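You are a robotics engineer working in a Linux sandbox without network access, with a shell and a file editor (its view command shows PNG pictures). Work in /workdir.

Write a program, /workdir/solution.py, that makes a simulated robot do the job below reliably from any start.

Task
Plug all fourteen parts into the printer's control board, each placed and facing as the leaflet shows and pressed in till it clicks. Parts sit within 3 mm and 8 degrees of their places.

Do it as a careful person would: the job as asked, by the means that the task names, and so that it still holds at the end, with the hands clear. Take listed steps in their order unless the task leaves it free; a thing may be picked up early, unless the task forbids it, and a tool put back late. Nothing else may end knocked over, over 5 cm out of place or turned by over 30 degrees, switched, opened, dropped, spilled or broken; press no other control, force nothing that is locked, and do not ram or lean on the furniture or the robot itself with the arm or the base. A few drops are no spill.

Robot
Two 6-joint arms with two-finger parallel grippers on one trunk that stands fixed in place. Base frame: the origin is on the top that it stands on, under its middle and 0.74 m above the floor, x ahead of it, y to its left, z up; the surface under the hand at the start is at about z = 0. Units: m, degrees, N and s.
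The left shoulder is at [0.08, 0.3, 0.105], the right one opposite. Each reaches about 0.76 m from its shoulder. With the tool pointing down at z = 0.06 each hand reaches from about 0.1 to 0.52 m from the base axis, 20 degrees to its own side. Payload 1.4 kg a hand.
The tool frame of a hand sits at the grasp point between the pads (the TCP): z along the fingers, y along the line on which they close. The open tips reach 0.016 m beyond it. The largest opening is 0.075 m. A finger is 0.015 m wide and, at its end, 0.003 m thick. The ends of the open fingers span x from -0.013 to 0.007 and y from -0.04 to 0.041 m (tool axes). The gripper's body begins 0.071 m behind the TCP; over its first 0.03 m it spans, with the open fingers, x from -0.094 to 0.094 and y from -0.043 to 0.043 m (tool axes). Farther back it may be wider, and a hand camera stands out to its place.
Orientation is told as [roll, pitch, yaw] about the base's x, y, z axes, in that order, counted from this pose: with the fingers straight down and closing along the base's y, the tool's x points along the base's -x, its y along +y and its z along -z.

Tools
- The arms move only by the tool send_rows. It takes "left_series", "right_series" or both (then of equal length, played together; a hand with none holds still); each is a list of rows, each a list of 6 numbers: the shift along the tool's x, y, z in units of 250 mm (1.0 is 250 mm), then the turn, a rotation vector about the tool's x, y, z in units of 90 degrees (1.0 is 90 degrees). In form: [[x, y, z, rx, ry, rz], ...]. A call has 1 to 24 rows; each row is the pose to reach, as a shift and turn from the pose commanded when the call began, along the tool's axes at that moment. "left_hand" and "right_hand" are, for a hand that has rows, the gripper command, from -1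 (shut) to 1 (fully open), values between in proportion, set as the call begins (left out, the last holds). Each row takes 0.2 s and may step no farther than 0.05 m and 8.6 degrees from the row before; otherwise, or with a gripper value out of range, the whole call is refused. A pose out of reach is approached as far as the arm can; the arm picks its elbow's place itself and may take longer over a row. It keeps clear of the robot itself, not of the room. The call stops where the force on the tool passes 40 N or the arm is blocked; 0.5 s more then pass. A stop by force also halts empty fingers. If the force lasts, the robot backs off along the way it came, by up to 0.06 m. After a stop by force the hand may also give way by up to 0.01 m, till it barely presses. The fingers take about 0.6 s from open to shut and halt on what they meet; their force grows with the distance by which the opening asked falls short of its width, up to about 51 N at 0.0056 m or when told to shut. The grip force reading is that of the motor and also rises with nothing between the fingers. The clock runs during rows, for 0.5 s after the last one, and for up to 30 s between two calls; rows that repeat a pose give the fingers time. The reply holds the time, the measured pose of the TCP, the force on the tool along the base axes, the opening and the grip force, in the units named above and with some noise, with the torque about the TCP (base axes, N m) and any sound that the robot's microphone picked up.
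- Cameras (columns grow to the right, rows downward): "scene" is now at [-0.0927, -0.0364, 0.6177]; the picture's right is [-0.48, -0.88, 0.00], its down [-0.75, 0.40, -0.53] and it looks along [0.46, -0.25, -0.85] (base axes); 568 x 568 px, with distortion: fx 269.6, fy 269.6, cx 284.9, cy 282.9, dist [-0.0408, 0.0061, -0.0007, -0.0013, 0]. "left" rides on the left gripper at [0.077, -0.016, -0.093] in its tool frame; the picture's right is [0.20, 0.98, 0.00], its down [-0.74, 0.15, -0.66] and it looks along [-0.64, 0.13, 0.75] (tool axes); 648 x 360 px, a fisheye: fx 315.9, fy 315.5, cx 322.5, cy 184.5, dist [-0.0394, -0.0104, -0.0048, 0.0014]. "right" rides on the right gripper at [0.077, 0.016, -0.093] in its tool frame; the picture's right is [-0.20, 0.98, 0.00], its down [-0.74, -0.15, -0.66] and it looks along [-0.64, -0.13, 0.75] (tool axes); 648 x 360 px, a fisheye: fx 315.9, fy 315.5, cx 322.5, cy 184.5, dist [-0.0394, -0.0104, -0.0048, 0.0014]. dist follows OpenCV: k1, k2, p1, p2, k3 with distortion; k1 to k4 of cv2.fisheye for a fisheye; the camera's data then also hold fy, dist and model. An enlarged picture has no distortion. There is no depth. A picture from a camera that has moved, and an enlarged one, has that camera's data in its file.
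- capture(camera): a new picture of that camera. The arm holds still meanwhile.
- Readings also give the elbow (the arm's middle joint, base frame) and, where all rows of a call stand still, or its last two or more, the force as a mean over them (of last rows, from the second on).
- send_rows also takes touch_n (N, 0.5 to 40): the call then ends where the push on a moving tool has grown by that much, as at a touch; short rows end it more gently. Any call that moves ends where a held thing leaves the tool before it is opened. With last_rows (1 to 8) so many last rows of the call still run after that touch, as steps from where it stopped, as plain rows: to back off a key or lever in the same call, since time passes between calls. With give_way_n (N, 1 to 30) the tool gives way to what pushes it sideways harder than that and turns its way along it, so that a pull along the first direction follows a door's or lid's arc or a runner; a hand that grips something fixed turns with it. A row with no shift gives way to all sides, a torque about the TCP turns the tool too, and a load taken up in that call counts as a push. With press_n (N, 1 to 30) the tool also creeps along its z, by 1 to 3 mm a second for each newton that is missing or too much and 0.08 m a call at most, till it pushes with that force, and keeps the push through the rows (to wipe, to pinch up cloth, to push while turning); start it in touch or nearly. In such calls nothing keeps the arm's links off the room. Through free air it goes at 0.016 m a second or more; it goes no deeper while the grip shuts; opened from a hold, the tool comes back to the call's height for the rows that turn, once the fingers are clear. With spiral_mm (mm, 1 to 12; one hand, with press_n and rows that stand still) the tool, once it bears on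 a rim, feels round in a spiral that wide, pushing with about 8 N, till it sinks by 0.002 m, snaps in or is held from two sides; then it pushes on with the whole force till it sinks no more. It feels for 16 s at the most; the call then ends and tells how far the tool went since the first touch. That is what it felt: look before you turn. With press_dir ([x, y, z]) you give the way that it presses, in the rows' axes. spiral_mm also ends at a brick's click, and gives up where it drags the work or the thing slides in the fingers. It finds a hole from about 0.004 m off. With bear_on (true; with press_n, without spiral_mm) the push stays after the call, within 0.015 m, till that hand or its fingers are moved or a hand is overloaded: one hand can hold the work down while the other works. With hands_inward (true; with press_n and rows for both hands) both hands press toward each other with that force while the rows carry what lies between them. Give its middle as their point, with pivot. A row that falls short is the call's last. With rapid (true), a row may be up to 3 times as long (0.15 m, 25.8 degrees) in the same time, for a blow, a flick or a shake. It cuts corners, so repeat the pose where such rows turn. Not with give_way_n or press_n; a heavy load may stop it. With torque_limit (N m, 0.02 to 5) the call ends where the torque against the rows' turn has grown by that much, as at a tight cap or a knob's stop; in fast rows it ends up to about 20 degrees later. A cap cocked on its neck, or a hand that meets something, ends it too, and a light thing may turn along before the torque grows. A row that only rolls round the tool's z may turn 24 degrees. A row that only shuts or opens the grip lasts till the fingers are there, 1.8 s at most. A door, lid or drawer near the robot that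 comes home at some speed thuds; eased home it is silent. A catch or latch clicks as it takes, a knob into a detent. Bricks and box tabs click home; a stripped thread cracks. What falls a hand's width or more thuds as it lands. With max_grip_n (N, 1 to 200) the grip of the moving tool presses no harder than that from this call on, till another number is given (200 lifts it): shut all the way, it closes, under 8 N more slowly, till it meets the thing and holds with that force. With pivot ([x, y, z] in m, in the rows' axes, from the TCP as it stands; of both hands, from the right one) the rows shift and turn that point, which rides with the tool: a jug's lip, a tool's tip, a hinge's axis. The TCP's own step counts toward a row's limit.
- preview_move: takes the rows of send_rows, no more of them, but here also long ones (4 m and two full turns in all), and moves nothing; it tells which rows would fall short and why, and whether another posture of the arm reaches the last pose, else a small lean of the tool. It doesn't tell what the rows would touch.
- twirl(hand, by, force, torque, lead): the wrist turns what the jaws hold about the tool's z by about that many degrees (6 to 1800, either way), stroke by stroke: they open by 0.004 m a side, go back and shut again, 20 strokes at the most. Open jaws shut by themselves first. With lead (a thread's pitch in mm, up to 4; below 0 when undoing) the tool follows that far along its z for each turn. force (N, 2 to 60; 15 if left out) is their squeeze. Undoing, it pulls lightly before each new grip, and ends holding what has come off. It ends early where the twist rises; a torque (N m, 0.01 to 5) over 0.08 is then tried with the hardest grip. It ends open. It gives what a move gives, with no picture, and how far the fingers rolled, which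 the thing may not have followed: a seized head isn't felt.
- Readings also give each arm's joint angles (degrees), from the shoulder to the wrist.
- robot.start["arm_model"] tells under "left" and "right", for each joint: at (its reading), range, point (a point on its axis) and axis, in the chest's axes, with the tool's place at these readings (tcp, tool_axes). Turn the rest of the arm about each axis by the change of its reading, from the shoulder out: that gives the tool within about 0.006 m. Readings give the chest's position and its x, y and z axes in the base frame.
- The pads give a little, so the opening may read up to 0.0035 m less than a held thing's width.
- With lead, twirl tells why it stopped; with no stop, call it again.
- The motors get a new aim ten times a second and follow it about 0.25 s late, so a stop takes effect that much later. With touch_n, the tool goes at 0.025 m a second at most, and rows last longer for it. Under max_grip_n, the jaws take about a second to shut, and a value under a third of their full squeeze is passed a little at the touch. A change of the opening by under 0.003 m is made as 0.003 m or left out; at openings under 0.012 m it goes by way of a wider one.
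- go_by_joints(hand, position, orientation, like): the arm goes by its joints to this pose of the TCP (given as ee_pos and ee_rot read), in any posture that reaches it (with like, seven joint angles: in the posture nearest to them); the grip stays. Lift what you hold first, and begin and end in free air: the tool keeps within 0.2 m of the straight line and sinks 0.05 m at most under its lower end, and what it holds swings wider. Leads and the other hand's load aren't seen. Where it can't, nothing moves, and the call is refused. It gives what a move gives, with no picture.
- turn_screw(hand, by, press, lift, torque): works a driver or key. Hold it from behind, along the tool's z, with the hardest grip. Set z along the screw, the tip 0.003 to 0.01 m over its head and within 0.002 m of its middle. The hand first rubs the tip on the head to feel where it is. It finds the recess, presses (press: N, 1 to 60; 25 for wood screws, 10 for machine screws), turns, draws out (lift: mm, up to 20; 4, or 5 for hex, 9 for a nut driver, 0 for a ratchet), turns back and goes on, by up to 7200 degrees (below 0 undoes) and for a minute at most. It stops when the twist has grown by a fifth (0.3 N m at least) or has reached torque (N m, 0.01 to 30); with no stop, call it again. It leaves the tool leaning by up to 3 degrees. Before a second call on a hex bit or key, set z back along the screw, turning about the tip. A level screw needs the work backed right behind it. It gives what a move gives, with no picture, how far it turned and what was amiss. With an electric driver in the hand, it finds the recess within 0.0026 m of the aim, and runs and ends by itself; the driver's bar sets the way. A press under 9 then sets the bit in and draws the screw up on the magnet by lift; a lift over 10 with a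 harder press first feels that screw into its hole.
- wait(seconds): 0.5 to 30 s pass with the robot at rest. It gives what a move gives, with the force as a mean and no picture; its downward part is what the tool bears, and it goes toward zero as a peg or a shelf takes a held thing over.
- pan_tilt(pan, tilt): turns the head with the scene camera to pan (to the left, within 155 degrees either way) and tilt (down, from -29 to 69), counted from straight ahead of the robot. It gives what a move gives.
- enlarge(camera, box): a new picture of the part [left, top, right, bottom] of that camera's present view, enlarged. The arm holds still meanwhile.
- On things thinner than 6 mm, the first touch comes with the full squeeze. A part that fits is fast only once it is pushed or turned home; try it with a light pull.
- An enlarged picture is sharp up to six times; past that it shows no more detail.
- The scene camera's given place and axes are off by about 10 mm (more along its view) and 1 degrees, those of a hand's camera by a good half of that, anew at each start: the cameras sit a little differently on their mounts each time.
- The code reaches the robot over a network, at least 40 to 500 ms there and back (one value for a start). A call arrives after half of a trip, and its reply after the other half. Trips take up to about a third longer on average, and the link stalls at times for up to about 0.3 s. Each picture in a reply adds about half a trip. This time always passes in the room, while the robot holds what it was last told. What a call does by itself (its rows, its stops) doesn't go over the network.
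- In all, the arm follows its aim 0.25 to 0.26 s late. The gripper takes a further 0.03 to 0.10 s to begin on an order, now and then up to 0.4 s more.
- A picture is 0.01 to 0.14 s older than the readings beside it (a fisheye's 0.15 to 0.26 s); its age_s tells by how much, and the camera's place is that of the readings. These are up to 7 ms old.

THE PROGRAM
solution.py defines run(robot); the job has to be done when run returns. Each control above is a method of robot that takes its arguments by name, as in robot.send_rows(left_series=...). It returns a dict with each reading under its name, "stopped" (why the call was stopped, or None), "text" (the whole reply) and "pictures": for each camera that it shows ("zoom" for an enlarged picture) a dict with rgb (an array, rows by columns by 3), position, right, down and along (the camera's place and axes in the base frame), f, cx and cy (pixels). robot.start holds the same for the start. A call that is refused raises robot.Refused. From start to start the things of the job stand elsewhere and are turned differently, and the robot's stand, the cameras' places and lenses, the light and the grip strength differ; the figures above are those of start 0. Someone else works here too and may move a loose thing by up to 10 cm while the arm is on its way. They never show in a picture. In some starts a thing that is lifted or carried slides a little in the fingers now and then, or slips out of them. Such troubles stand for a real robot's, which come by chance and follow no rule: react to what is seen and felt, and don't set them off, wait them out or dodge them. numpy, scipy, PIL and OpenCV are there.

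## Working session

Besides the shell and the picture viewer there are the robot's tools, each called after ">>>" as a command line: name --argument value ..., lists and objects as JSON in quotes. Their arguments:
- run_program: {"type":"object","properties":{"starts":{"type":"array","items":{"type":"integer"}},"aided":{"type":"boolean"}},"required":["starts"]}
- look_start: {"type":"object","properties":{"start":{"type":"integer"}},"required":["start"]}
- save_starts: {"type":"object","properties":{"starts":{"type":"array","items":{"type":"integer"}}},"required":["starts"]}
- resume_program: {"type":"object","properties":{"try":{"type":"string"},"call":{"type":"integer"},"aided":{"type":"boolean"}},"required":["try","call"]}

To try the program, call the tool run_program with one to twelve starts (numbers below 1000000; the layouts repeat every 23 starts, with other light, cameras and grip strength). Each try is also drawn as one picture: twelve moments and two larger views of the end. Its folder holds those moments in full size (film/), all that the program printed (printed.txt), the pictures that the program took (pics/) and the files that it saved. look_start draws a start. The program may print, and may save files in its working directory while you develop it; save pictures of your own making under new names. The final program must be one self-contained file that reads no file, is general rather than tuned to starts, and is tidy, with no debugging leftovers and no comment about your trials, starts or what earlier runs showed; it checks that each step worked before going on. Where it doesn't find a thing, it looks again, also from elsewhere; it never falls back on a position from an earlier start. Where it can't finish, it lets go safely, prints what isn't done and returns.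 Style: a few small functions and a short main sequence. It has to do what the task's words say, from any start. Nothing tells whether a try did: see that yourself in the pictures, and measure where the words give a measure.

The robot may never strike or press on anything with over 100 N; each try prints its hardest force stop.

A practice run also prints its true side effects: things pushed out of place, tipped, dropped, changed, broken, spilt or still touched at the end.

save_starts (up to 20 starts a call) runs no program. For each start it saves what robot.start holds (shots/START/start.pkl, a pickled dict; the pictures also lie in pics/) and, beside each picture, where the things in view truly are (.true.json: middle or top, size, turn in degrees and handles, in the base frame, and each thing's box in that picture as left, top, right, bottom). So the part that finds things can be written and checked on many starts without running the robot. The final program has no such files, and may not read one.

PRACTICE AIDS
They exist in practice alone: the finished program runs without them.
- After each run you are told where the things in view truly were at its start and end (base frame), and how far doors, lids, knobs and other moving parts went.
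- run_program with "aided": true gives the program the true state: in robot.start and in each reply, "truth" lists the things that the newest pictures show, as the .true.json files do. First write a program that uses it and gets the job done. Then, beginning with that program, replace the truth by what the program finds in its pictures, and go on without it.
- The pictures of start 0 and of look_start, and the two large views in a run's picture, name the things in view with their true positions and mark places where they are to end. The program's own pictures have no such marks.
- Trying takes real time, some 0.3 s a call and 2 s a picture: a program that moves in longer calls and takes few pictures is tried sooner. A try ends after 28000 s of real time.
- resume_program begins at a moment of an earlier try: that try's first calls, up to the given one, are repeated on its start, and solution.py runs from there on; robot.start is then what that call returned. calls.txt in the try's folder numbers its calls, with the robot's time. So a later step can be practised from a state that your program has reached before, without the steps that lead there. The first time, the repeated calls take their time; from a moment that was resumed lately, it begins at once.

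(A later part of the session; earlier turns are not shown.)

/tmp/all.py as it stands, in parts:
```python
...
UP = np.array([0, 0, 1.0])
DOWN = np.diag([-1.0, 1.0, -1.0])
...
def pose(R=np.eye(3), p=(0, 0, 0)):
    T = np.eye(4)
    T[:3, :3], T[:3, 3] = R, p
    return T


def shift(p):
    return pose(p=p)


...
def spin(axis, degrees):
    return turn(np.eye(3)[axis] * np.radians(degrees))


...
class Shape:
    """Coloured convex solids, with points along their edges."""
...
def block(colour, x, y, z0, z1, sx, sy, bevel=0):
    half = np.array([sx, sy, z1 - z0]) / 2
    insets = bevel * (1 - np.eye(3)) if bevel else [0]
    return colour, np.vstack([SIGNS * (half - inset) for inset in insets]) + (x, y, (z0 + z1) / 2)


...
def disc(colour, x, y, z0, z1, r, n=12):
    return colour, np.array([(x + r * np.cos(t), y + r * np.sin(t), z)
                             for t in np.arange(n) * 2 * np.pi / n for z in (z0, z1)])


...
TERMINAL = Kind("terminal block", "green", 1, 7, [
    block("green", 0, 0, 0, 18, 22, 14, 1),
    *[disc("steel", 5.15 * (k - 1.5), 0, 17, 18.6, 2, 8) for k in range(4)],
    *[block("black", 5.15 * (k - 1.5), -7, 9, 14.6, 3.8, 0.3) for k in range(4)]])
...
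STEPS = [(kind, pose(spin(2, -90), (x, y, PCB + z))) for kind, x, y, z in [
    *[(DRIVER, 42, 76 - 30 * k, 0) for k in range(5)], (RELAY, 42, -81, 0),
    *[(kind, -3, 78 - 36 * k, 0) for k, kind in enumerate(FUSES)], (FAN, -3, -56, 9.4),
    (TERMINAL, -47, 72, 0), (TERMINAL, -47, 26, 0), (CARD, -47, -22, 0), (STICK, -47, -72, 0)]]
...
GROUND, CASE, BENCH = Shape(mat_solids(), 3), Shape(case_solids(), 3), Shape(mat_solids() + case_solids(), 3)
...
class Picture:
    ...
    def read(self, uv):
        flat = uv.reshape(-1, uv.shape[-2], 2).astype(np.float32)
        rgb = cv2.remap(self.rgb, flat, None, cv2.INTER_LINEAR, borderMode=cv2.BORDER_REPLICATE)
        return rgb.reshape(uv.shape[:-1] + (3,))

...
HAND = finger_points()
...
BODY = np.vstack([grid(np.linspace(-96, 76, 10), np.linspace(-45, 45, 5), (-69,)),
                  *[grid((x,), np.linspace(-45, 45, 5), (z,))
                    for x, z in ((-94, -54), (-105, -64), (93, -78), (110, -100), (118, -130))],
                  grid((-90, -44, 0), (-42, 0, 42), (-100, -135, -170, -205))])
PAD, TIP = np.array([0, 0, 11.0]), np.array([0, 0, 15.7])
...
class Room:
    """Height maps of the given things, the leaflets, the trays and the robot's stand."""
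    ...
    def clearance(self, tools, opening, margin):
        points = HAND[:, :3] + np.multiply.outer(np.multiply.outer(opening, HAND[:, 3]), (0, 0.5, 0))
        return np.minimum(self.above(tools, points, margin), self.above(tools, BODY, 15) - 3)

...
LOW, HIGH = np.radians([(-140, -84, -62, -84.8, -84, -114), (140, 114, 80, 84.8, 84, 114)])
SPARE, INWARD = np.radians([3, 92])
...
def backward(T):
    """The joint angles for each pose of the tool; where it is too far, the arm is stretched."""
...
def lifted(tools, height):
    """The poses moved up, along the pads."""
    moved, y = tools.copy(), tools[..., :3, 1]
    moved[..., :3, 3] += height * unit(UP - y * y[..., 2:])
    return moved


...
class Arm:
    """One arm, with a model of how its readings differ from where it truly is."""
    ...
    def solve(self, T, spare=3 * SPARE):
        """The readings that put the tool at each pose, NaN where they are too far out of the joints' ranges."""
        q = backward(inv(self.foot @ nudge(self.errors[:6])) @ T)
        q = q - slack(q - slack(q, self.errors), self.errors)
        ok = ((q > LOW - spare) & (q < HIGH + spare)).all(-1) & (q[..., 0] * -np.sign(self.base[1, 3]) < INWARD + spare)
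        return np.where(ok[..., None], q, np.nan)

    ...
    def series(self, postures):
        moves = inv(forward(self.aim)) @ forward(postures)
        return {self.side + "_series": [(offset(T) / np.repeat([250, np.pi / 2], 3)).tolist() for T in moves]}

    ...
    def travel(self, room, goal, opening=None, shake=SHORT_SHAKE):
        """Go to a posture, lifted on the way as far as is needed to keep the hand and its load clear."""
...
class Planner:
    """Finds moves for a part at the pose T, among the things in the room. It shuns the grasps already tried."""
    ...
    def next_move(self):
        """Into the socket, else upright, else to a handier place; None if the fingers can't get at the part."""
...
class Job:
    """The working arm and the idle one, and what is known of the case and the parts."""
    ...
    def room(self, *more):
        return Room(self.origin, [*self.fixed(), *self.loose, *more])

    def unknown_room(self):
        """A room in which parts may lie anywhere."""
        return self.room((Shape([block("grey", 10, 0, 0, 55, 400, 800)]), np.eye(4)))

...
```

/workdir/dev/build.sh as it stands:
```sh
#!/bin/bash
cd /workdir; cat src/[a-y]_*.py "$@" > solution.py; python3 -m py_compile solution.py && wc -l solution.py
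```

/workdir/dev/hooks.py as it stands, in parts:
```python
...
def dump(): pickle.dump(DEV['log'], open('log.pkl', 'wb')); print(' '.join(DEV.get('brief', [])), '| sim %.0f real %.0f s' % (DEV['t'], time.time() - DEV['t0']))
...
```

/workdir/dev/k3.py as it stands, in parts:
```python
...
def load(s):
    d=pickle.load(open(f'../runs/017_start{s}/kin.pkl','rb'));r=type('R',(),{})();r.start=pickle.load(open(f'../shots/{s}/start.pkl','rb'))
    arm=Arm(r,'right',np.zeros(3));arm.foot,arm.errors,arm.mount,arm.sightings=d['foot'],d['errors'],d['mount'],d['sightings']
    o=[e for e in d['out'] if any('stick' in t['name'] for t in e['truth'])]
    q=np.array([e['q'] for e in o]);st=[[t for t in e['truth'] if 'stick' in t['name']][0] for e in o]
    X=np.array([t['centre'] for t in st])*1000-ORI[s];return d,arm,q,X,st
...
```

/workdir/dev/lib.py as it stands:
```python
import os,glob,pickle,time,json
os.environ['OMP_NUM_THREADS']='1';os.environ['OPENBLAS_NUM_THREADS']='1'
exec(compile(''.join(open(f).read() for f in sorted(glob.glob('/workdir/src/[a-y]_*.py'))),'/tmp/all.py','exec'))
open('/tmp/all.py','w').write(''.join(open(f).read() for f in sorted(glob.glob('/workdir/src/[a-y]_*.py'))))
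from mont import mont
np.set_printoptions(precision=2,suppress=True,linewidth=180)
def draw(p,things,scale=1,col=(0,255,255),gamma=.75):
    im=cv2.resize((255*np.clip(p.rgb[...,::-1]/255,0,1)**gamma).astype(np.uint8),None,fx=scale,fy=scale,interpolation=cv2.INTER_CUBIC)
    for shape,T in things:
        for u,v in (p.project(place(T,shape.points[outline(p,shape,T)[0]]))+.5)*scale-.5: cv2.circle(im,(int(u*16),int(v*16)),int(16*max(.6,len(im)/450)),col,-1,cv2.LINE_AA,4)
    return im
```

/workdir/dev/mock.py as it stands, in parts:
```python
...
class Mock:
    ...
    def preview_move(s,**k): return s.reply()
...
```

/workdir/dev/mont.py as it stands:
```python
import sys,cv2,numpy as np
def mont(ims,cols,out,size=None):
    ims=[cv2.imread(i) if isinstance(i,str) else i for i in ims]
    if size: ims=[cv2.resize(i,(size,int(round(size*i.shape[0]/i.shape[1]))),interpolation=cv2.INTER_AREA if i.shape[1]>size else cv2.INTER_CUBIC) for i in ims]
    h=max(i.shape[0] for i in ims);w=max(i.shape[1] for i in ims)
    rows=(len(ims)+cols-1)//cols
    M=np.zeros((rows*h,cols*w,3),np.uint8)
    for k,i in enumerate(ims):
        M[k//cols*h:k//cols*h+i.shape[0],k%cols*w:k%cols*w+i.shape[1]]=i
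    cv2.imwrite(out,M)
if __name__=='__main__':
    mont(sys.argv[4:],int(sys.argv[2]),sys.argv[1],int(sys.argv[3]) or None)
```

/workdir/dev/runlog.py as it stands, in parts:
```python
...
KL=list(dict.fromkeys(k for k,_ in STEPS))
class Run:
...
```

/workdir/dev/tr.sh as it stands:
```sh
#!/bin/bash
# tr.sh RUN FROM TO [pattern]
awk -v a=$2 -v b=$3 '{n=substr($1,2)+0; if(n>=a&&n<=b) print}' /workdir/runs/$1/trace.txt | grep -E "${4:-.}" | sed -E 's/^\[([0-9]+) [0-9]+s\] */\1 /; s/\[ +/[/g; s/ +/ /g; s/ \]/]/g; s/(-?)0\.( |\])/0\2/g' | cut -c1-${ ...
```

>>> run_program --starts '[1,3,15]'

```text
start 1: the program ran to its end; ended at 921 s after 480 calls; force stops 0; side effects: none; picture: runs/023_start1/film.png
truly, at the start (base frame, m): stepper driver middle [0.288, -0.04, 0.016], turned 102.0 degrees; stepper driver middle [0.3, -0.095, 0.018], turned -168.0 degrees; stepper driver middle [0.237, -0.153, 0.016], turned 165.0 degrees; stepper driver middle [0.241, -0.482, 0.016], turned 24.0 degrees; stepper driver middle [0.271, -0.156, 0.02], turned 99.0 degrees; red blade fuse middle [0.43, -0.168, 0.011], turned -112.0 degrees; blue blade fuse middle [0.374, -0.085, 0.011], turned -145.0 degrees; yellow blade fuse middle [0.404, -0.324, 0.011], turned 43.0 degrees; terminal block middle [0.112, -0.248, 0.007], turned 86.0 degrees; terminal block middle [0.211, -0.074, 0.015], turned -122.0 degrees; heater relay middle [0.279, -0.559, 0.016], turned -125.0 degrees; wireless card middle [0.268, -0.52, 0.027], turned -90.0 degrees; firmware stick middle [0.213, -0.52, 0.031], turned -90.0 degrees; board fan middle [0.268, -0.605, 0.02], turned -90.0 degrees; drop off tray middle [0.458, 0.27, 0.03], turned -90.0 degrees; electronics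 board middle [0.298, -0.35, 0.01], turned -90.0 degrees
truly, at the end (base frame, m): stepper driver middle [0.288, -0.04, 0.016], turned 102.0 degrees; stepper driver middle [0.3, -0.095, 0.018], turned -168.0 degrees; stepper driver middle [0.237, -0.153, 0.016], turned 165.0 degrees; stepper driver middle [0.241, -0.482, 0.016], turned 24.0 degrees; stepper driver middle [0.271, -0.156, 0.02], turned 99.0 degrees; red blade fuse middle [0.43, -0.168, 0.011], turned -111.0 degrees; blue blade fuse middle [0.374, -0.085, 0.011], turned -145.0 degrees; yellow blade fuse middle [0.404, -0.324, 0.011], turned 43.0 degrees; terminal block middle [0.211, -0.278, 0.033], turned -91.0 degrees; terminal block middle [0.211, -0.324, 0.033], turned -91.0 degrees; heater relay middle [0.279, -0.559, 0.016], turned -125.0 degrees; wireless card middle [0.268, -0.52, 0.027], turned -90.0 degrees; firmware stick middle [0.213, -0.52, 0.031], turned -90.0 degrees; board fan middle [0.268, -0.605, 0.02], turned -90.0 degrees; drop off tray middle [0.458, 0.27, 0.03], turned -90.0 degrees; control board case middle [0.258, -0.35, 0.023], turned -90.0 degrees
term3SSSS+(53:arm fell short;66:arm fell short;86:arm fell short;95:arm fell short) term5+(388:fingers didn't get;389:arm fell short;406:fingers didn't get;408:arm fell short) | sim 920 real 759 s

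start 3: the program ran to its end; ended at 564 s after 202 calls; force stops 0; side effects: none; picture: runs/023_start3/film.png
truly, at the start (base frame, m): stepper driver middle [0.179, 0.155, 0.016], turned 116.0 degrees; stepper driver middle [0.389, 0.143, 0.016], turned -101.0 degrees; stepper driver middle [0.406, -0.09, 0.016], turned -141.0 degrees; stepper driver middle [0.42, 0.021, 0.016], turned 60.0 degrees; stepper driver middle [0.373, -0.151, 0.016], turned -140.0 degrees; red blade fuse middle [0.361, -0.068, 0.011], turned -12.0 degrees; blue blade fuse middle [0.301, 0.136, 0.011], turned -167.0 degrees; yellow blade fuse middle [0.28, -0.022, 0.011], turned -18.0 degrees; terminal block middle [0.118, -0.187, 0.007], turned 36.0 degrees; terminal block middle [0.144, -0.253, 0.007], turned 18.0 degrees; heater relay middle [0.372, -0.289, 0.016], turned -47.0 degrees; wireless card middle [0.268, -0.32, 0.027], turned -90.0 degrees; firmware stick middle [0.213, -0.32, 0.031], turned -90.0 degrees; board fan middle [0.268, -0.405, 0.02], turned -90.0 degrees; site model leaflet middle [0.572, -0.375, 0.133], turned -90.0 degrees; drop off tray middle [0.458, 0.47, 0.03], turned -90.0 degrees
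truly, at the end (base frame, m): stepper driver middle [0.179, 0.155, 0.016], turned 116.0 degrees; stepper driver middle [0.389, 0.143, 0.016], turned -101.0 degrees; stepper driver middle [0.406, -0.09, 0.016], turned -141.0 degrees; stepper driver middle [0.42, 0.021, 0.016], turned 60.0 degrees; stepper driver middle [0.373, -0.151, 0.016], turned -140.0 degrees; red blade fuse middle [0.361, -0.068, 0.011], turned -12.0 degrees; blue blade fuse middle [0.301, 0.136, 0.011], turned -167.0 degrees; yellow blade fuse middle [0.28, -0.022, 0.011], turned -18.0 degrees; terminal block middle [0.211, -0.078, 0.033], turned -90.0 degrees; terminal block middle [0.211, -0.124, 0.033], turned -90.0 degrees; heater relay middle [0.372, -0.289, 0.016], turned -47.0 degrees; wireless card middle [0.268, -0.32, 0.027], turned -90.0 degrees; firmware stick middle [0.216, -0.32, 0.031], turned -90.0 degrees; board fan middle [0.268, -0.405, 0.02], turned -90.0 degrees; drop off tray middle [0.458, 0.47, 0.03], turned -90.0 degrees; control board leaflet middle [0.567, 0.066, 0.133], turned -89.0 degrees
term3+ term2SS+(130:stopped in row 6 () | sim 564 real 412 s

start 15: the program ran to its end; ended at 738 s after 326 calls; force stops 0; side effects: none; picture: runs/023_start15/film.png
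truly, at the start (base frame, m): stepper driver middle [0.357, -0.059, 0.02], turned -8.0 degrees; stepper driver middle [0.208, -0.061, 0.016], turned 42.0 degrees; stepper driver middle [0.409, -0.23, 0.016], turned -2.0 degrees; stepper driver middle [0.365, -0.289, 0.016], turned -1.0 degrees; stepper driver middle [0.406, -0.502, 0.016], turned 175.0 degrees; red blade fuse middle [0.374, -0.137, 0.011], turned 149.0 degrees; blue blade fuse middle [0.293, -0.013, 0.007], turned 96.0 degrees; yellow blade fuse middle [0.295, -0.203, 0.011], turned -41.0 degrees; terminal block middle [0.14, -0.159, 0.01], turned -115.0 degrees; terminal block middle [0.113, -0.232, 0.007], turned -128.0 degrees; heater relay middle [0.423, -0.427, 0.016], turned -56.0 degrees; wireless card middle [0.268, -0.52, 0.027], turned -90.0 degrees; firmware stick middle [0.213, -0.52, 0.031], turned -90.0 degrees; board fan middle [0.268, -0.605, 0.02], turned -90.0 degrees; drop off tray middle [0.458, 0.27, 0.03], turned -90.0 degrees; electronics board middle [0.298, -0.35, 0.01], turned -90.0 degrees
truly, at the end (base frame, m): stepper driver middle [0.357, -0.059, 0.02], turned -8.0 degrees; stepper driver middle [0.208, -0.061, 0.016], turned 42.0 degrees; stepper driver middle [0.409, -0.23, 0.016], turned -2.0 degrees; stepper driver middle [0.365, -0.289, 0.016], turned -1.0 degrees; stepper driver middle [0.406, -0.502, 0.016], turned 175.0 degrees; red blade fuse middle [0.374, -0.137, 0.011], turned 149.0 degrees; blue blade fuse middle [0.293, -0.013, 0.007], turned 95.0 degrees; yellow blade fuse middle [0.295, -0.203, 0.011], turned -41.0 degrees; terminal block middle [0.211, -0.324, 0.033], turned -90.0 degrees; terminal block middle [0.211, -0.278, 0.033], turned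 -90.0 degrees; heater relay middle [0.423, -0.427, 0.016], turned -56.0 degrees; wireless card middle [0.268, -0.52, 0.027], turned -90.0 degrees; firmware stick middle [0.213, -0.52, 0.031], turned -90.0 degrees; board fan middle [0.268, -0.605, 0.02], turned -90.0 degrees; drop off tray middle [0.458, 0.27, 0.03], turned -90.0 degrees; control board case middle [0.258, -0.35, 0.023], turned -90.0 degrees
term5SSSSSS+(68:arm fell short;147:part isn't there;191:arm fell short;201:part isn't there) term1+ | sim 738 real 600 s
```

```bash
cd /workdir/dev; for s in 1 15 3; do echo == $s; W=175 ./tr.sh 023_start$s 38 500 'shove|HITCH|look|plan|text' | head -34; done
```

```text
== 1
40 shove terminal block [-147.3 104.8 11.9] by [-45. 77.9 0] q [44. 4. 49. 74. 10 -81.]
47 shoved, miss [1. 1.7 -0.3]
53 HITCH the arm fell short
53 look terminal block odds 900 per 1.8 at [-191.9 177.4 6.2] moved [0.4 -5.4 -5.7] up [-0.01, 1.0, 0.0] turned 135 rested [0 0 0] lead 38 in 2
66 HITCH the arm fell short
66 look terminal block odds 945 per 1.9 at [-191.8 177.3 6.3] moved [0.5 -5.4 -5.6] up [-0.01, 1.0, 0.01] turned 135 rested [0 0 0] lead 21 in 2
71 look terminal block odds 1142 per 2.3 at [-48.3 276.6 15.1] moved [-1.2 1.3 -6.3] up [0.0, 1.0, -0.0] turned 166 rested [0.4 0.3 -1.1] lead 88 in 2
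71 plan 1s right LAY x lean 0 0 pad [0 -2.1 6.3] width 22.0 open 36.0 to [-136. -82.4 7.6] q [67. 5. 32. 51. 1. -80]
86 HITCH the arm fell short
95 HITCH the arm fell short
101 look terminal block odds 1039 per 2.1 at [-190.4 177.8 7.1] moved [0.8 -1.9 -5.9] up [0.0, 1.0, -0.0] turned 179 rested [0.2 0.1 0.6] lead 138 in 2
177 shove terminal block [-190.4 177.8 7.1] by [43.3 25. 0] q [79. 11. 40 65. 10 15.]
179 HITCH the arm fell short
282 shove terminal block [-190.4 177.8 7.1] by [50 0 0] q [92. -9. 48. 61. 20 -64.]
289 shoved, miss [-0.2 1.2 1.3]
290 shove terminal block [-140.4 177.8 7.1] by [0 140 0] q [57. -12. 51. 63. 18. -69.]
297 shoved, miss [0.3 -0.3 -1.7]
301 HITCH the part isn't there
301 look terminal block odds -1223 per -3.3 at [-131.5 335.6 6.] moved [8.9 17.8 -1.1] up [-0.71, -0.49, 0.51] turned 143 rested [0 0 0]
312 HITCH the part isn't there
312 look terminal block odds -1204 per -3.2 at [-140.2 311.3 30.9] moved [0.2 -6.5 23.9] up [-0.6, -0.78, 0.17] turned 176 rested [0 0 0]
322 look terminal block odds 761 per 1.5 at [-163.3 216. 7.1] moved [-1.6 -1.7 -1.2] up [0.0, 1.0, -0.0] turned 7 rested [0.3 0.5 -0.2] lead 70 in 4
322 plan 1s right UP x lean 35 45 pad [0 4.9 9.1] width 22.0 open 36.0 to [-185. -219.3 1.] q [71. 26. 22. 74. 8. 8.]
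340 look terminal block odds 965 per 2.0 at [-185.3 -225.1 9.3] moved [-0.3 -4.1 -0.9] up [0.0, -0.0, 1.0] turned 10 rested [-0.1 -1.2 -1.9] lead 340 in 2
340 plan 0s right PLUG y lean 0 0 pad [0 -0.1 16.3] width 14.2 open 28.2 to [-46.1 71.9 23.5] q [-99. 5. 30 52. 0 80]
359 text: ['heard: snap']
381 look terminal block odds 718 per 1.6 at [-142. -76.7 7.2] moved [-3.4 -1.3 -7.2] up [-0.41, 0.91, 0.01] turned 91 rested [0.1 0.6 0] lead 71 in 3
381 plan 1s right LAY z lean 19 5 pad [-2.9 -1.3 9.3] width 18.6 open 32.6 to [-56.9 -215.3 15.1] q [-115. -31. 66. 56. 19. 77.]
388 HITCH the fingers didn't get the part
389 HITCH the arm fell short
399 look terminal block odds 1078 per 2.2 at [-142.3 -75.9 7.1] moved [-0.3 0.9 -0.2] up [0.0, 1.0, 0.0] turned 92 rested [-0.2 -0.2 0.6] lead 162 in 2
399 plan 1s right UP x lean 45 40 pad [0 0.6 10] width 22.0 open 36.0 to [-65.3 -220.2 8.5] q [-115. -30 65. 62. 44. -105.]
406 HITCH the fingers didn't get the part
408 HITCH the arm fell short
== 15
41 shove terminal block [-145.5 119.6 14.5] by [-35.4 35.4 0] q [26. -14. 54. 69. -7. 73.]
47 shoved, miss [19.3 -23.7 -0.1]
66 shove terminal block [-180.8 155. 14.5] by [-25. 43.3 0] q [33. -5. 54. 67. 7. 58.]
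68 HITCH the arm fell short
88 shove terminal block [-151. 128.2 12.8] by [-35.4 35.4 0] q [37. -6. 50 67. -5. 53.]
94 shoved, miss [4.5 0.7 0.2]
129 shove terminal block [-186.3 163.5 12.8] by [43.3 -25. 0] q [80 -6. 47. 67. -4. 81.]
135 shoved, miss [-6.9 3.8 -1.1]
136 shove terminal block [-143. 138.5 12.8] by [-45. 77.9 0] q [57. -11. 51. 67. 9. -63.]
143 shoved, miss [0.8 0.6 0.9]
147 HITCH the part isn't there
147 look terminal block odds -1209 per -3.2 at [-172. 213.7 15.5] moved [16. -2.8 2.7] up [-0.78, -0.53, 0.33] turned 151 rested [0 0 0]
159 look terminal block odds 781 per 1.7 at [-118.6 190.1 9.3] moved [1.1 -1.9 -4.7] up [-0.0, -0.0, -1.0] turned 145 rested [0 0 -0.1] lead 171 in 2
159 plan 2s right LAY y lean 30 45 pad [5.3 0 0.5] width 14.0 open 28.0 to [-37. -295.5 23.] q [64. 20 27. 73. -1. 0]
177 look terminal block odds 810 per 1.8 at [-42.8 -297.9 19.] moved [2. 2. -1.6] up [-1.0, 0.0, -0.0] turned 15 rested [-0.8 -0.8 -2.2] lead 286 in 2
177 plan 1s right UP y lean 40 45 pad [1.5 -0.1 8.] width 14.2 open 28.1 to [-145. -199.7 0.9] q [-87. 45. -11. 74. 33. 58.]
191 HITCH the arm fell short
201 HITCH the part isn't there
201 look terminal block odds -435 per -1.1 at [-46.5 70.9 51.5] moved [11. -11.2 7.1] up [0.88, 0.19, -0.44] turned 160 rested [0 0 0]
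218 shove terminal block [-151.5 150.3 11.6] by [-45. 77.9 0] q [27. 1. 49. 67. 4. 53.]
225 shoved, miss [2.5 1.5 -0.3]
229 look terminal block odds 1283 per 2.5 at [-195.4 213.9 7.1] moved [1.1 -14.3 -4.6] up [0.0, 1.0, -0.0] turned 64 rested [0.2 -0.4 -1.] lead 115 in 2
229 plan 2s right LAY z lean 0 0 pad [-3. -1.1 9.3] width 18.6 open 32.6 to [-16.9 244.7 15.1] q [80 -13. 50 51. 0 51.]
245 look terminal block odds 1242 per 2.5 at [-26.8 240.3 15.1] moved [-1.8 0.3 0] up [-0.0, 1.0, -0.0] turned 0 rested [0.6 -0.4 -1.3] lead 101 in 2
245 plan 1s right UP x lean 45 40 pad [0 0.6 10] width 22.0 open 36.0 to [-25.4 240 8.5] q [60 -29. 67. 9. -22. 25.]
264 look terminal block odds 861 per 1.9 at [-24.3 239.9 17.3] moved [0.2 -0.1 -0.5] up [-0.0, -0.0, 1.0] turned 5 rested [0.7 0.1 -1.6] lead 268 in 2
264 plan 0s right PLUG y lean 0 0 pad [-3. -0.1 16.3] width 14.2 open 28.2 to [-45.9 71.9 23.5] q [54. 7. 27. 54. 0 -34.]
282 text: ['heard: snap']
301 look terminal block odds 1000 per 2.1 at [-137.5 -194. 9.3] moved [0 -3.2 -2.8] up [0.0, -0.0, 1.0] turned 88 rested [0.2 -1.3 -2.1] lead 415 in 2
301 plan 0s right PLUG y lean 0 0 pad [-3. -0.1 16.3] width 14.2 open 28.2 to [-46.1 26. 23.5] q [-77. 7. 28. 53. -2. -1.]
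320 text: ['heard: snap']
== 3
49 look terminal block odds 1059 per 2.2 at [-140.9 -36.8 7.1] moved [1.6 -2.4 -7.5] up [0.0, 1.0, -0.0] turned 60 rested [0.4 -0.5 -1.5] lead 131 in 3
49 plan 1s right LAY z lean 25 25 pad [6.9 7.7 9.3] width 18.6 open 32.6 to [-142.6 129. 7.1] q [50 9. 38. 67. 7. 13.]
66 look terminal block odds 981 per 1.9 at [-147. 117.3 7.1] moved [-2. -2.7 0] up [0.0, 1.0, -0.0] turned 0 rested [-0.2 0.1 -0.9] lead 233 in 2
66 plan 1s right UP x lean 45 40 pad [0 0.6 10] width 22.0 open 36.0 to [75. -240.4 8.5] q [82. -26. 69. 1. -5. 7.]
85 look terminal block odds 657 per 1.4 at [74.5 -240.8 17.3] moved [-0.5 -1.3 -0.5] up [0.0, -0.0, 1.0] turned 5 rested [-0.1 -0.2 0.4] lead 127 in 2
85 plan 0s right PLUG y lean 0 0 pad [0 -0.1 16.3] width 14.2 open 28.2 to [-46.9 72.2 23.5] q [-16. 16. 18. 57. 0 -16.]
106 text: ['heard: snap']
122 shove terminal block [-113.8 -102.4 7.8] by [0 -140 0] q [45. -1. 46. 66. 8. -44.]
129 shoved, miss [0 2.2 -0.3]
130 text: ["stopped in row 6 (right hand): the arm was blocked (arm near the robot's body); the commanded pose is now the measured one"]
130 HITCH stopped in row 6 (right hand): the arm was blocked (arm near the robot's body); the commanded pose is now the measured one
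141 look terminal block odds 997 per 2.0 at [-120.1 -232.5 7.1] moved [-6.3 9.9 -0.7] up [0.0, 1.0, -0.0] turned 24 rested [-0.1 -0.2 0.5] lead 209 in 2
145 shove terminal block [-120.1 -232.5 7.1] by [-23.3 -86.9 0] q [-43. -9. 51. 66. -10 64.]
152 shoved, miss [-0.7 -1.1 2.6]
157 look terminal block odds 1123 per 2.2 at [-146.4 -314.8 7.1] moved [-2.9 4.6 0] up [0.0, 1.0, -0.0] turned 11 rested [0 0 -0.1] lead 157 in 2
157 plan 1s right UP x lean 40 45 pad [0 6.8 7.3] width 22.0 open 36.0 to [74.6 -240 8.5] q [-88. 30 20 78. 11. 15.]
175 look terminal block odds 997 per 2.0 at [78.9 -241.4 17.3] moved [3.4 -1.4 -0.5] up [-0.0, 0.0, 1.0] turned 5 rested [2.3 0.2 -2.8] lead 331 in 2
175 plan 0s right PLUG y lean 0 0 pad [0 -0.1 16.3] width 14.2 open 28.2 to [-46.9 26.3 23.5] q [-27. 11. 23. 56. 0 64.]
195 text: ['heard: snap']
```

```bash
cd /workdir/runs/023_start1; sed -n '48,54p;84,87p' calls.txt | cut -c1-200; ls; cd ../../dev; W=200 ./tr.sh 023_start1 47 100 | cut -c1-200 | head -30;  W=200 ./tr.sh 023_start15 177 200
```

```text
48 145.7 s send_rows
49 145.7 s enlarge
50 151.2 s send_rows
51 152.8 s send_rows
52 152.8 s enlarge
53 155.9 s send_rows
54 161.3 s send_rows
84 250.4 s send_rows
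85 253.4 s send_rows
86 254.6 s send_rows
87 258.0 s send_rows
calls.txt
film
film.png
log.pkl
pics
printed.txt
s364.state
s39.state
solution.py
trace.txt
v0032_survey.jpg
v0033_survey.jpg
v0034_survey.jpg
v0049_look.jpg
v0052_look.jpg
v0057_survey.jpg
v0058_survey.jpg
v0059_survey.jpg
v0062_look.jpg
v0065_look.jpg
v0068_look.jpg
v0071_look.jpg
v0089_survey.jpg
v0090_survey.jpg
v0091_survey.jpg
v0098_look.jpg
v0101_look.jpg
v0182_survey.jpg
v0183_survey.jpg
v0184_survey.jpg
v0299_look.jpg
v0301_look.jpg
v0305_survey.jpg
v0306_survey.jpg
v0307_survey.jpg
v0310_look.jpg
v0312_look.jpg
v0314_look.jpg
v0317_look.jpg
v0319_look.jpg
v0322_look.jpg
v0337_look.jpg
v0340_look.jpg
v0350_hand.jpg
v0364_shows.jpg
v0368_survey.jpg
v0369_survey.jpg
v0370_survey.jpg
v0372_survey.jpg
v0374_survey.jpg
v0376_look.jpg
v0379_look.jpg
v0381_look.jpg
v0392_survey.jpg
v0393_survey.jpg
v0394_survey.jpg
v0396_look.jpg
v0399_look.jpg
v0411_survey.jpg
v0412_survey.jpg
v0413_survey.jpg
v0415_look.jpg
v0417_look.jpg
v0432_look.jpg
v0434_look.jpg
v0436_look.jpg
v0450_look.jpg
v0453_look.jpg
v0462_hand.jpg
v0479_shows.jpg
47 shoved, miss [1. 1.7 -0.3]
53 HITCH the arm fell short
53 look terminal block odds 900 per 1.8 at [-191.9 177.4 6.2] moved [0.4 -5.4 -5.7] up [-0.01, 1.0, 0.0] turned 135 rested [0 0 0] lead 38 in 2
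59 case [0.7 -0.2 -0.1] head [0.1 0 -0.2 0 0 0] matches [0.54, 0.53, 0.53]
59 gather 13s heat[21,-208] term[-47,275] step[-20,197] step[31,309] term[-191,180] step[13,194] step[-26,-119] step[43,254] yell[141,29] blue[116,264] red[172,181] firm[-47,-164] wire[5,-164]
66 HITCH the arm fell short
66 look terminal block odds 945 per 1.9 at [-191.8 177.3 6.3] moved [0.5 -5.4 -5.6] up [-0.01, 1.0, 0.01] turned 135 rested [0 0 0] lead 21 in 2
71 look terminal block odds 1142 per 2.3 at [-48.3 276.6 15.1] moved [-1.2 1.3 -6.3] up [0.0, 1.0, -0.0] turned 166 rested [0.4 0.3 -1.1] lead 88 in 2
71 plan 1s right LAY x lean 0 0 pad [0 -2.1 6.3] width 22.0 open 36.0 to [-136. -82.4 7.6] q [67. 5. 32. 51. 1. -80]
76 fingers 0 -> 21.4 miss [-0.9 -1.5 0.8] shift [0.4 0.4 0.1] F [0.0, -1.2, 0.4]
84 fingers 36 -> 36.1 miss [1. 1.4 23.4] shift [0.5 -0.6 0.1] F [0.4, 0.0, 3.3]
86 HITCH the arm fell short
91 case [0.7 -0.2 -0.1] head [0 0 0 0 0 0] matches [0.53, 0.53, 0.53]
91 gather 14s heat[21,-208] step[-20,197] step[31,309] term[-191,180] step[-26,-119] step[13,194] step[42,255] yell[141,29] blue[116,264] red[172,181] wire[4,-160] firm[-45,-163]
95 HITCH the arm fell short
177 look terminal block odds 810 per 1.8 at [-42.8 -297.9 19.] moved [2. 2. -1.6] up [-1.0, 0.0, -0.0] turned 15 rested [-0.8 -0.8 -2.2] lead 286 in 2
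177 plan 1s right UP y lean 40 45 pad [1.5 -0.1 8.] width 14.2 open 28.1 to [-145. -199.7 0.9] q [-87. 45. -11. 74. 33. 58.]
182 fingers 0 -> 13.0 miss [-0.6 -0.6 2.4] shift [0.3 0.1 0.1] F [0.1, -1.5, 0.5]
188 fingers 28 -> 28.1 miss [6.3 1.1 34.6] shift [0.2 0.1 0] F [-1.1, 1.0, 1.4]
191 HITCH the arm fell short
196 case [0.9 -0.2 -0.1] head [0 0 0 0 0 0] matches [0.51, 0.52, 0.52]
196 gather 15s heat[164,-76] term[-151,151] step[148,-153] step[148,-152] step[-49,288] step[100,290] yell[38,147] step[108,61] red[116,212] wire[5,-162] blue[35,336] term[-58,82]
```

View /workdir/runs/023_start1/film.png

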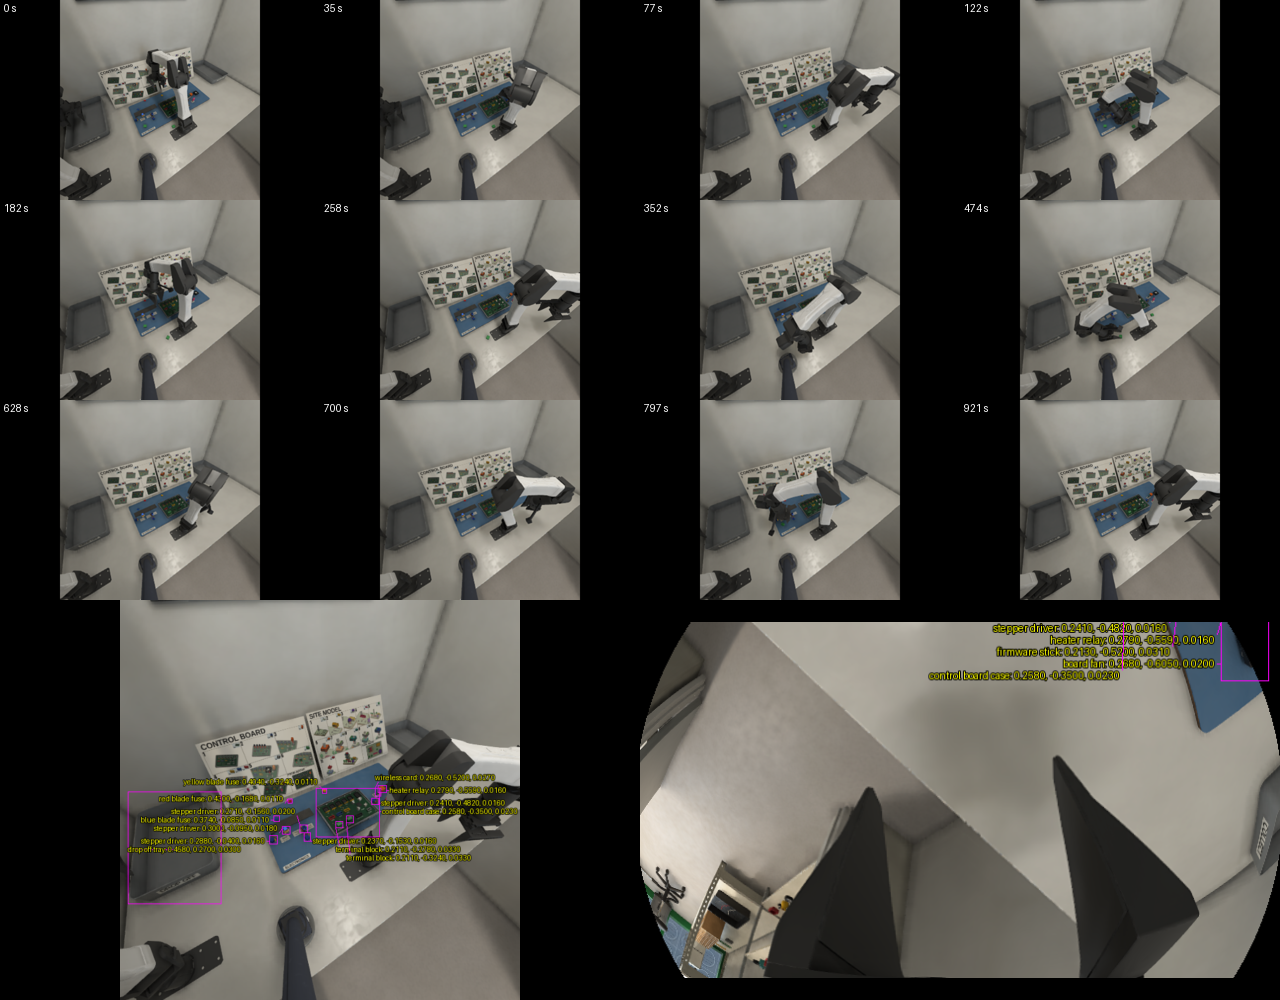

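```bash
cd /workdir/dev; cat > p10.py <<'E'
from runlog import *
import base64,zlib
def state(f):
    d,_=pickle.loads(zlib.decompress(base64.b85decode(open(f).read())));arm=Arm.__new__(Arm);vars(arm).update(d['arm'])
    return d,arm
if __name__=='__main__':
  for name,call in (('023_start15',177),('023_start1',71),('023_start1',381),('023_start1',399)):
    r=Run(name);d,arm=state(sorted(glob.glob(r.dir+'/s*.state'))[-1 if name=='023_start1' else 0]);o=d['origin']
    e=[e for e in r.log if e['what']=='look' and e['pictures'][-1]['call']==call][0]
    loose=[(KL[k],T) for k,T in d['loose'] if KL[k] is not TERMINAL];room=Room(o,[(GROUND,np.eye(4)),(CASE,d['case'])]+loose)
    m=Planner(arm,room,TERMINAL,e['T'],d['case']@STEPS[10][1],[]).next_move()
    for t in (m.tool,m.goal@m.hold):
        print(name,call,(t[:3,3]-arm.foot[:3,3]).round(),np.degrees(arm.solve(t)).round(),np.degrees(arm.solve(lifted(t,35))).round(),room.clearance(t,30,1))
E
python3 p10.py
```

```text
023_start15 177 [ 165. -364.   26.] [-87.  45. -11.  74.  33.  58.] [-87.  43. -15.  81.  33.  58.] 2.267891645034469
023_start15 177 [  67. -257.   17.] [-82. -32.  71.   4.   3.  -4.] [-82. -37.  64.  15.   3.  -4.] 1.6508867454912455
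023_start1 71 [136. 216.  24.] [ 67.   5.  32.  51.   1. -80.] [ 66.   2.  27.  59.   1. -80.] 0.37433532322285146
023_start1 71 [  39. -139.   16.] [-89. -33.  62.  59.  -0. 105.] [-88. -35.  54.  68.  -0. 105.] 0.7750000059604627
023_start1 381 [  39. -135.   18.] [-115.  -31.   66.   56.   19.   77.] [-115.  -34.   59.   66.   19.   77.] 0.8921325120458086
023_start1 381 [ 115. -275.   25.] [-65.  13.  21.  48.   0.  -7.] [-65.  11.  16.  56.   0.  -7.] 0.6732975560714856
023_start1 399 [  31. -132.   16.] [-115.  -30.   65.   62.   44. -105.] [-115.  -33.   58.   72.   44. -105.] 0.711038585809824
023_start1 399 [ 110. -282.   27.] [-91.  32.  13.  66.  33.  51.] [-91.  28.  10.  73.  33.  51.] 3.347033414248269
```

```bash
cd /workdir/dev; cat > x10.py <<'E'
def run(robot):
    job = Job(robot); arm = job.arm; rng = np.random.default_rng(int(abs(job.origin[1])) // 20); out = []
    first = job.origin[1] < -250
    arm.travel(job.unknown_room(), np.radians([0, 0, 20, 70, 0, 0]), 30)
    def probe(T, hs):
        qs = backward(np.array([shift(h * UP) @ T for h in hs]))
        ok = ((qs > LOW - SPARE) & (qs < HIGH + SPARE)).all(1)
        if not ok[-1]: return None
        text = robot.preview_move(**arm.series(qs[ok]))['text']; out.append((T, np.array(hs)[ok], text))
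        m = re.search(r'fall short: row ([\d, ]+) \(', text)
        return np.array(hs)[ok][[int(k) - 1 for k in m[1].split(',')]].max() if m else -1
    if first:
        for j6 in (0, 90):
            print('J6', j6, 'columns y', list(range(-220, 261, 30)))
            for x in range(-30, 151, 20):
                s = f'{x:4d}:'
                for y in range(-220, 261, 30):
                    T = pose(spin(2, np.degrees(np.arctan2(y, x))) @ DOWN @ spin(2, j6), (x, y, 15.7)); r = probe(T, (60, 45, 35, 28, 21, 14, 7, 1))
                    s += '   ' if r is None else '  .' if r < 0 else f'{r:3d}'
                print(s)
    while len(out) < (800 if first else 1000):
        x, y = rng.uniform((20, -330), (300, 330))
        T = shift((x, y, 0)) @ pose(spin(2, rng.uniform(0, 360)) @ spin(1, rng.uniform(-45, 38)) @ spin(0, rng.choice([0, rng.uniform(-40, 40)])) @ DOWN) @ shift(-TIP)
        if x < 160 or np.hypot(x, y) < 290: probe(T, (70, 50, 35, 22, 12, 3))
    pickle.dump(out, open('probe.pkl', 'wb'))
E
cd ..; dev/build.sh dev/hooks.py dev/x10.py
```

```text
1783 solution.py
```

>>> run_program --starts '[1,3]'

```text
start 1: the program ran to its end; ended at 47 s after 802 calls; force stops 0; side effects: none; picture: runs/024_start1/film.png
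truly, at the start (base frame, m): stepper driver middle [0.288, -0.04, 0.016], turned 102.0 degrees; stepper driver middle [0.3, -0.095, 0.018], turned -168.0 degrees; stepper driver middle [0.237, -0.153, 0.016], turned 165.0 degrees; stepper driver middle [0.241, -0.482, 0.016], turned 24.0 degrees; stepper driver middle [0.271, -0.156, 0.02], turned 99.0 degrees; red blade fuse middle [0.43, -0.168, 0.011], turned -112.0 degrees; blue blade fuse middle [0.374, -0.085, 0.011], turned -145.0 degrees; yellow blade fuse middle [0.404, -0.324, 0.011], turned 43.0 degrees; terminal block middle [0.112, -0.248, 0.007], turned 86.0 degrees; terminal block middle [0.211, -0.074, 0.015], turned -122.0 degrees; heater relay middle [0.279, -0.559, 0.016], turned -125.0 degrees; wireless card middle [0.268, -0.52, 0.027], turned -90.0 degrees; firmware stick middle [0.213, -0.52, 0.031], turned -90.0 degrees; board fan middle [0.268, -0.605, 0.02], turned -90.0 degrees; drop off tray middle [0.458, 0.27, 0.03], turned -90.0 degrees; electronics board middle [0.298, -0.35, 0.01], turned -90.0 degrees
truly, at the end (base frame, m): stepper driver middle [0.288, -0.04, 0.016], turned 102.0 degrees; stepper driver middle [0.3, -0.095, 0.018], turned -168.0 degrees; stepper driver middle [0.237, -0.153, 0.016], turned 165.0 degrees; stepper driver middle [0.241, -0.482, 0.016], turned 24.0 degrees; stepper driver middle [0.271, -0.156, 0.02], turned 99.0 degrees; red blade fuse middle [0.43, -0.168, 0.011], turned -112.0 degrees; blue blade fuse middle [0.374, -0.085, 0.011], turned -145.0 degrees; yellow blade fuse middle [0.404, -0.324, 0.011], turned 43.0 degrees; terminal block middle [0.112, -0.248, 0.007], turned 86.0 degrees; terminal block middle [0.211, -0.074, 0.015],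 turned -122.0 degrees; heater relay middle [0.279, -0.559, 0.016], turned -125.0 degrees; wireless card middle [0.268, -0.52, 0.027], turned -90.0 degrees; firmware stick middle [0.213, -0.52, 0.031], turned -90.0 degrees; board fan middle [0.268, -0.605, 0.02], turned -90.0 degrees; control board case middle [0.258, -0.35, 0.023], turned -90.0 degrees; electronics board middle [0.298, -0.35, 0.01], turned -90.0 degrees
J6 0 columns y [-220, -190, -160, -130, -100, -70, -40, -10, 20, 50, 80, 110, 140, 170, 200, 230, 260]
 -30:  .  .  1 60 60 60 60       60 60 60 60 35 60 60 60
 -10:  .  .  7 60 60 60 60 60 60 60 60 60 60  . 45 60 60
  10:  .  .  7 60 60 60 60 60 60 60 60 60 60  .  . 14 21
  30:  .  .  1 45 60 60 60 60 60 60 60 60 45  .  .  .  .
  50:  .  .  . 45 60 60 60 60 60 60 60 60 35  .  .  .  .
  70:  .  .  . 35 60 60 60 60 60 60 60 60 21  .  .  .  .
  90:  .  .  . 14 45 60 60 60 60 60 60 45  .  .  .  .  .
 110:  .  .  .  . 35 45 60 60 60 60 45 21  .  .  .  .  .
 130:  .  .  .  .  . 35 45 45 45 45 28  .  .  .  .  .  .
 150:  .  .  .  .  .  . 21 28 28 14  .  .  .  .  .  .  .
J6 90 columns y [-220, -190, -160, -130, -100, -70, -40, -10, 20, 50, 80, 110, 140, 170, 200, 230, 260]
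 -30: 60 60 60 60 60          45 60 60 60  7  .  . 14 60
 -10: 60 60 60 60 60 60       45 60 60 60 21  .  .  . 60
  10:  .  .  . 35 60 60 60 35 45 60 60 60 14  .  .  . 60
  30:  .  .  . 21 45 60 60 45 45 60 60 60  7  .  .  . 35
  50:  .  .  .  . 45 60 60 60 60 60 60 45  .  .  .  .  .
  70:  .  .  .  . 21 45 60 60 60 60 45  .  .  .  .  .  .
  90:  .  .  .  .  .  1 45 60 60 45  .  .  .  .  .  .  .
 110:  .  .  .  .  .  .  . 14  .  .  .  .  .  .  .  .  .
 130:  .  .  .  .  .  .  .  .  .  .  .  .  .  .  .  .  .
 150:  .  .  .  .  .  .  .  .  .  .  .  .  .  .  .  .  .

start 3: the program ran to its end; ended at 131 s after 1002 calls; force stops 0; side effects: none; picture: runs/024_start3/film.png
truly, at the start (base frame, m): stepper driver middle [0.179, 0.155, 0.016], turned 116.0 degrees; stepper driver middle [0.389, 0.143, 0.016], turned -101.0 degrees; stepper driver middle [0.406, -0.09, 0.016], turned -141.0 degrees; stepper driver middle [0.42, 0.021, 0.016], turned 60.0 degrees; stepper driver middle [0.373, -0.151, 0.016], turned -140.0 degrees; red blade fuse middle [0.361, -0.068, 0.011], turned -12.0 degrees; blue blade fuse middle [0.301, 0.136, 0.011], turned -167.0 degrees; yellow blade fuse middle [0.28, -0.022, 0.011], turned -18.0 degrees; terminal block middle [0.118, -0.187, 0.007], turned 36.0 degrees; terminal block middle [0.144, -0.253, 0.007], turned 18.0 degrees; heater relay middle [0.372, -0.289, 0.016], turned -47.0 degrees; wireless card middle [0.268, -0.32, 0.027], turned -90.0 degrees; firmware stick middle [0.213, -0.32, 0.031], turned -90.0 degrees; board fan middle [0.268, -0.405, 0.02], turned -90.0 degrees; site model leaflet middle [0.572, -0.375, 0.133], turned -90.0 degrees; drop off tray middle [0.458, 0.47, 0.03], turned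 -90.0 degrees
truly, at the end (base frame, m): stepper driver middle [0.179, 0.155, 0.016], turned 116.0 degrees; stepper driver middle [0.389, 0.143, 0.016], turned -101.0 degrees; stepper driver middle [0.406, -0.09, 0.016], turned -141.0 degrees; stepper driver middle [0.42, 0.021, 0.016], turned 60.0 degrees; stepper driver middle [0.373, -0.151, 0.016], turned -140.0 degrees; red blade fuse middle [0.361, -0.068, 0.011], turned -12.0 degrees; blue blade fuse middle [0.301, 0.136, 0.011], turned -167.0 degrees; yellow blade fuse middle [0.28, -0.022, 0.011], turned -18.0 degrees; terminal block middle [0.118, -0.187, 0.007], turned 36.0 degrees; terminal block middle [0.144, -0.253, 0.007], turned 18.0 degrees; heater relay middle [0.372, -0.289, 0.016], turned -47.0 degrees; wireless card middle [0.268, -0.32, 0.027], turned -90.0 degrees; firmware stick middle [0.213, -0.32, 0.031], turned -90.0 degrees; board fan middle [0.268, -0.405, 0.02], turned -90.0 degrees; control board case middle [0.258, -0.15, 0.023], turned -90.0 degrees; electronics board middle [0.298, -0.15, 0.01], turned -90.0 degrees
```

```bash
cd /workdir/dev; cat > p11.py <<'E'
from lib import *
import re
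Ts,ys,why=[],[],[]
for f in glob.glob('../runs/024*/probe.pkl'):
    for T,hs,text in pickle.load(open(f,'rb')):
        m=re.search(r'fall short: row ([\d, ]+) \(row \d+: ([^;]*);',text);bad=[int(k)-1 for k in m[1].split(',')] if m else []
        for k,h in enumerate(hs):
            Ts.append(shift((60,-300,h))@T);ys.append(k in bad);why.append(m[2] if k in bad else '')
Ts=np.array(Ts);ys=np.array(ys);Q=backward(shift((-60,300,0))@Ts)
o=np.array([258,-350,0.]);W=shift(-o)@Ts
ok=((Q>LOW)&(Q<HIGH)).all(1)&(Q[:,0]<INWARD)&(Ts[:,0,3]>60)
hand=HAND[:,:3]+np.outer(HAND[:,3],(0,15,0))
ok&=((np.vstack([hand,BODY])@Ts[:,2,:3].T+Ts[:,2,3]).min(0)>0)
Ts,ys,Q,W,why=Ts[ok],ys[ok],Q[ok],W[ok],np.array(why)[ok]
if __name__=='__main__':
    print(len(ys),ys.sum(),Counter(why))
    def test(tag,solids):
        global STAND
        STAND=Shape(solids,30);c=Room(o,[]).clearance(W,30,1)>-3.01
        print(tag,'false free',(c&ys).sum(),'false blocked',(~c&~ys).sum(),'of',(~ys).sum());return c
    for h in (0.4,22,35):
      for grow in (0,10,20):
        for mast in (30,50):
            c=test((h,grow,mast),[disc("black",0,0,0,20,55),disc("black",0,0,0,700,mast),block("black",60,-300,-1,h,76+2*grow,204+2*grow),disc("black",65,-300,0,150,45)])
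E
python3 p11.py
```

```text
9080 1967 Counter({np.str_(''): 7113, np.str_("the arm would meet the robot's body"): 1831, np.str_('joint 6 at its end (1 is at the shoulder)'): 130, np.str_("the arm can't take that pose from this posture"): 6})
(0.4, 0, 30) false free 262 false blocked 947 of 7113
(0.4, 0, 50) false free 262 false blocked 947 of 7113
(0.4, 10, 30) false free 262 false blocked 947 of 7113
(0.4, 10, 50) false free 262 false blocked 947 of 7113
(0.4, 20, 30) false free 262 false blocked 947 of 7113
(0.4, 20, 50) false free 262 false blocked 947 of 7113
(22, 0, 30) false free 262 false blocked 947 of 7113
(22, 0, 50) false free 262 false blocked 947 of 7113
(22, 10, 30) false free 262 false blocked 947 of 7113
(22, 10, 50) false free 262 false blocked 947 of 7113
(22, 20, 30) false free 262 false blocked 947 of 7113
(22, 20, 50) false free 262 false blocked 947 of 7113
(35, 0, 30) false free 262 false blocked 947 of 7113
(35, 0, 50) false free 262 false blocked 947 of 7113
(35, 10, 30) false free 262 false blocked 947 of 7113
(35, 10, 50) false free 262 false blocked 947 of 7113
(35, 20, 30) false free 262 false blocked 947 of 7113
(35, 20, 50) false free 262 false blocked 947 of 7113
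```

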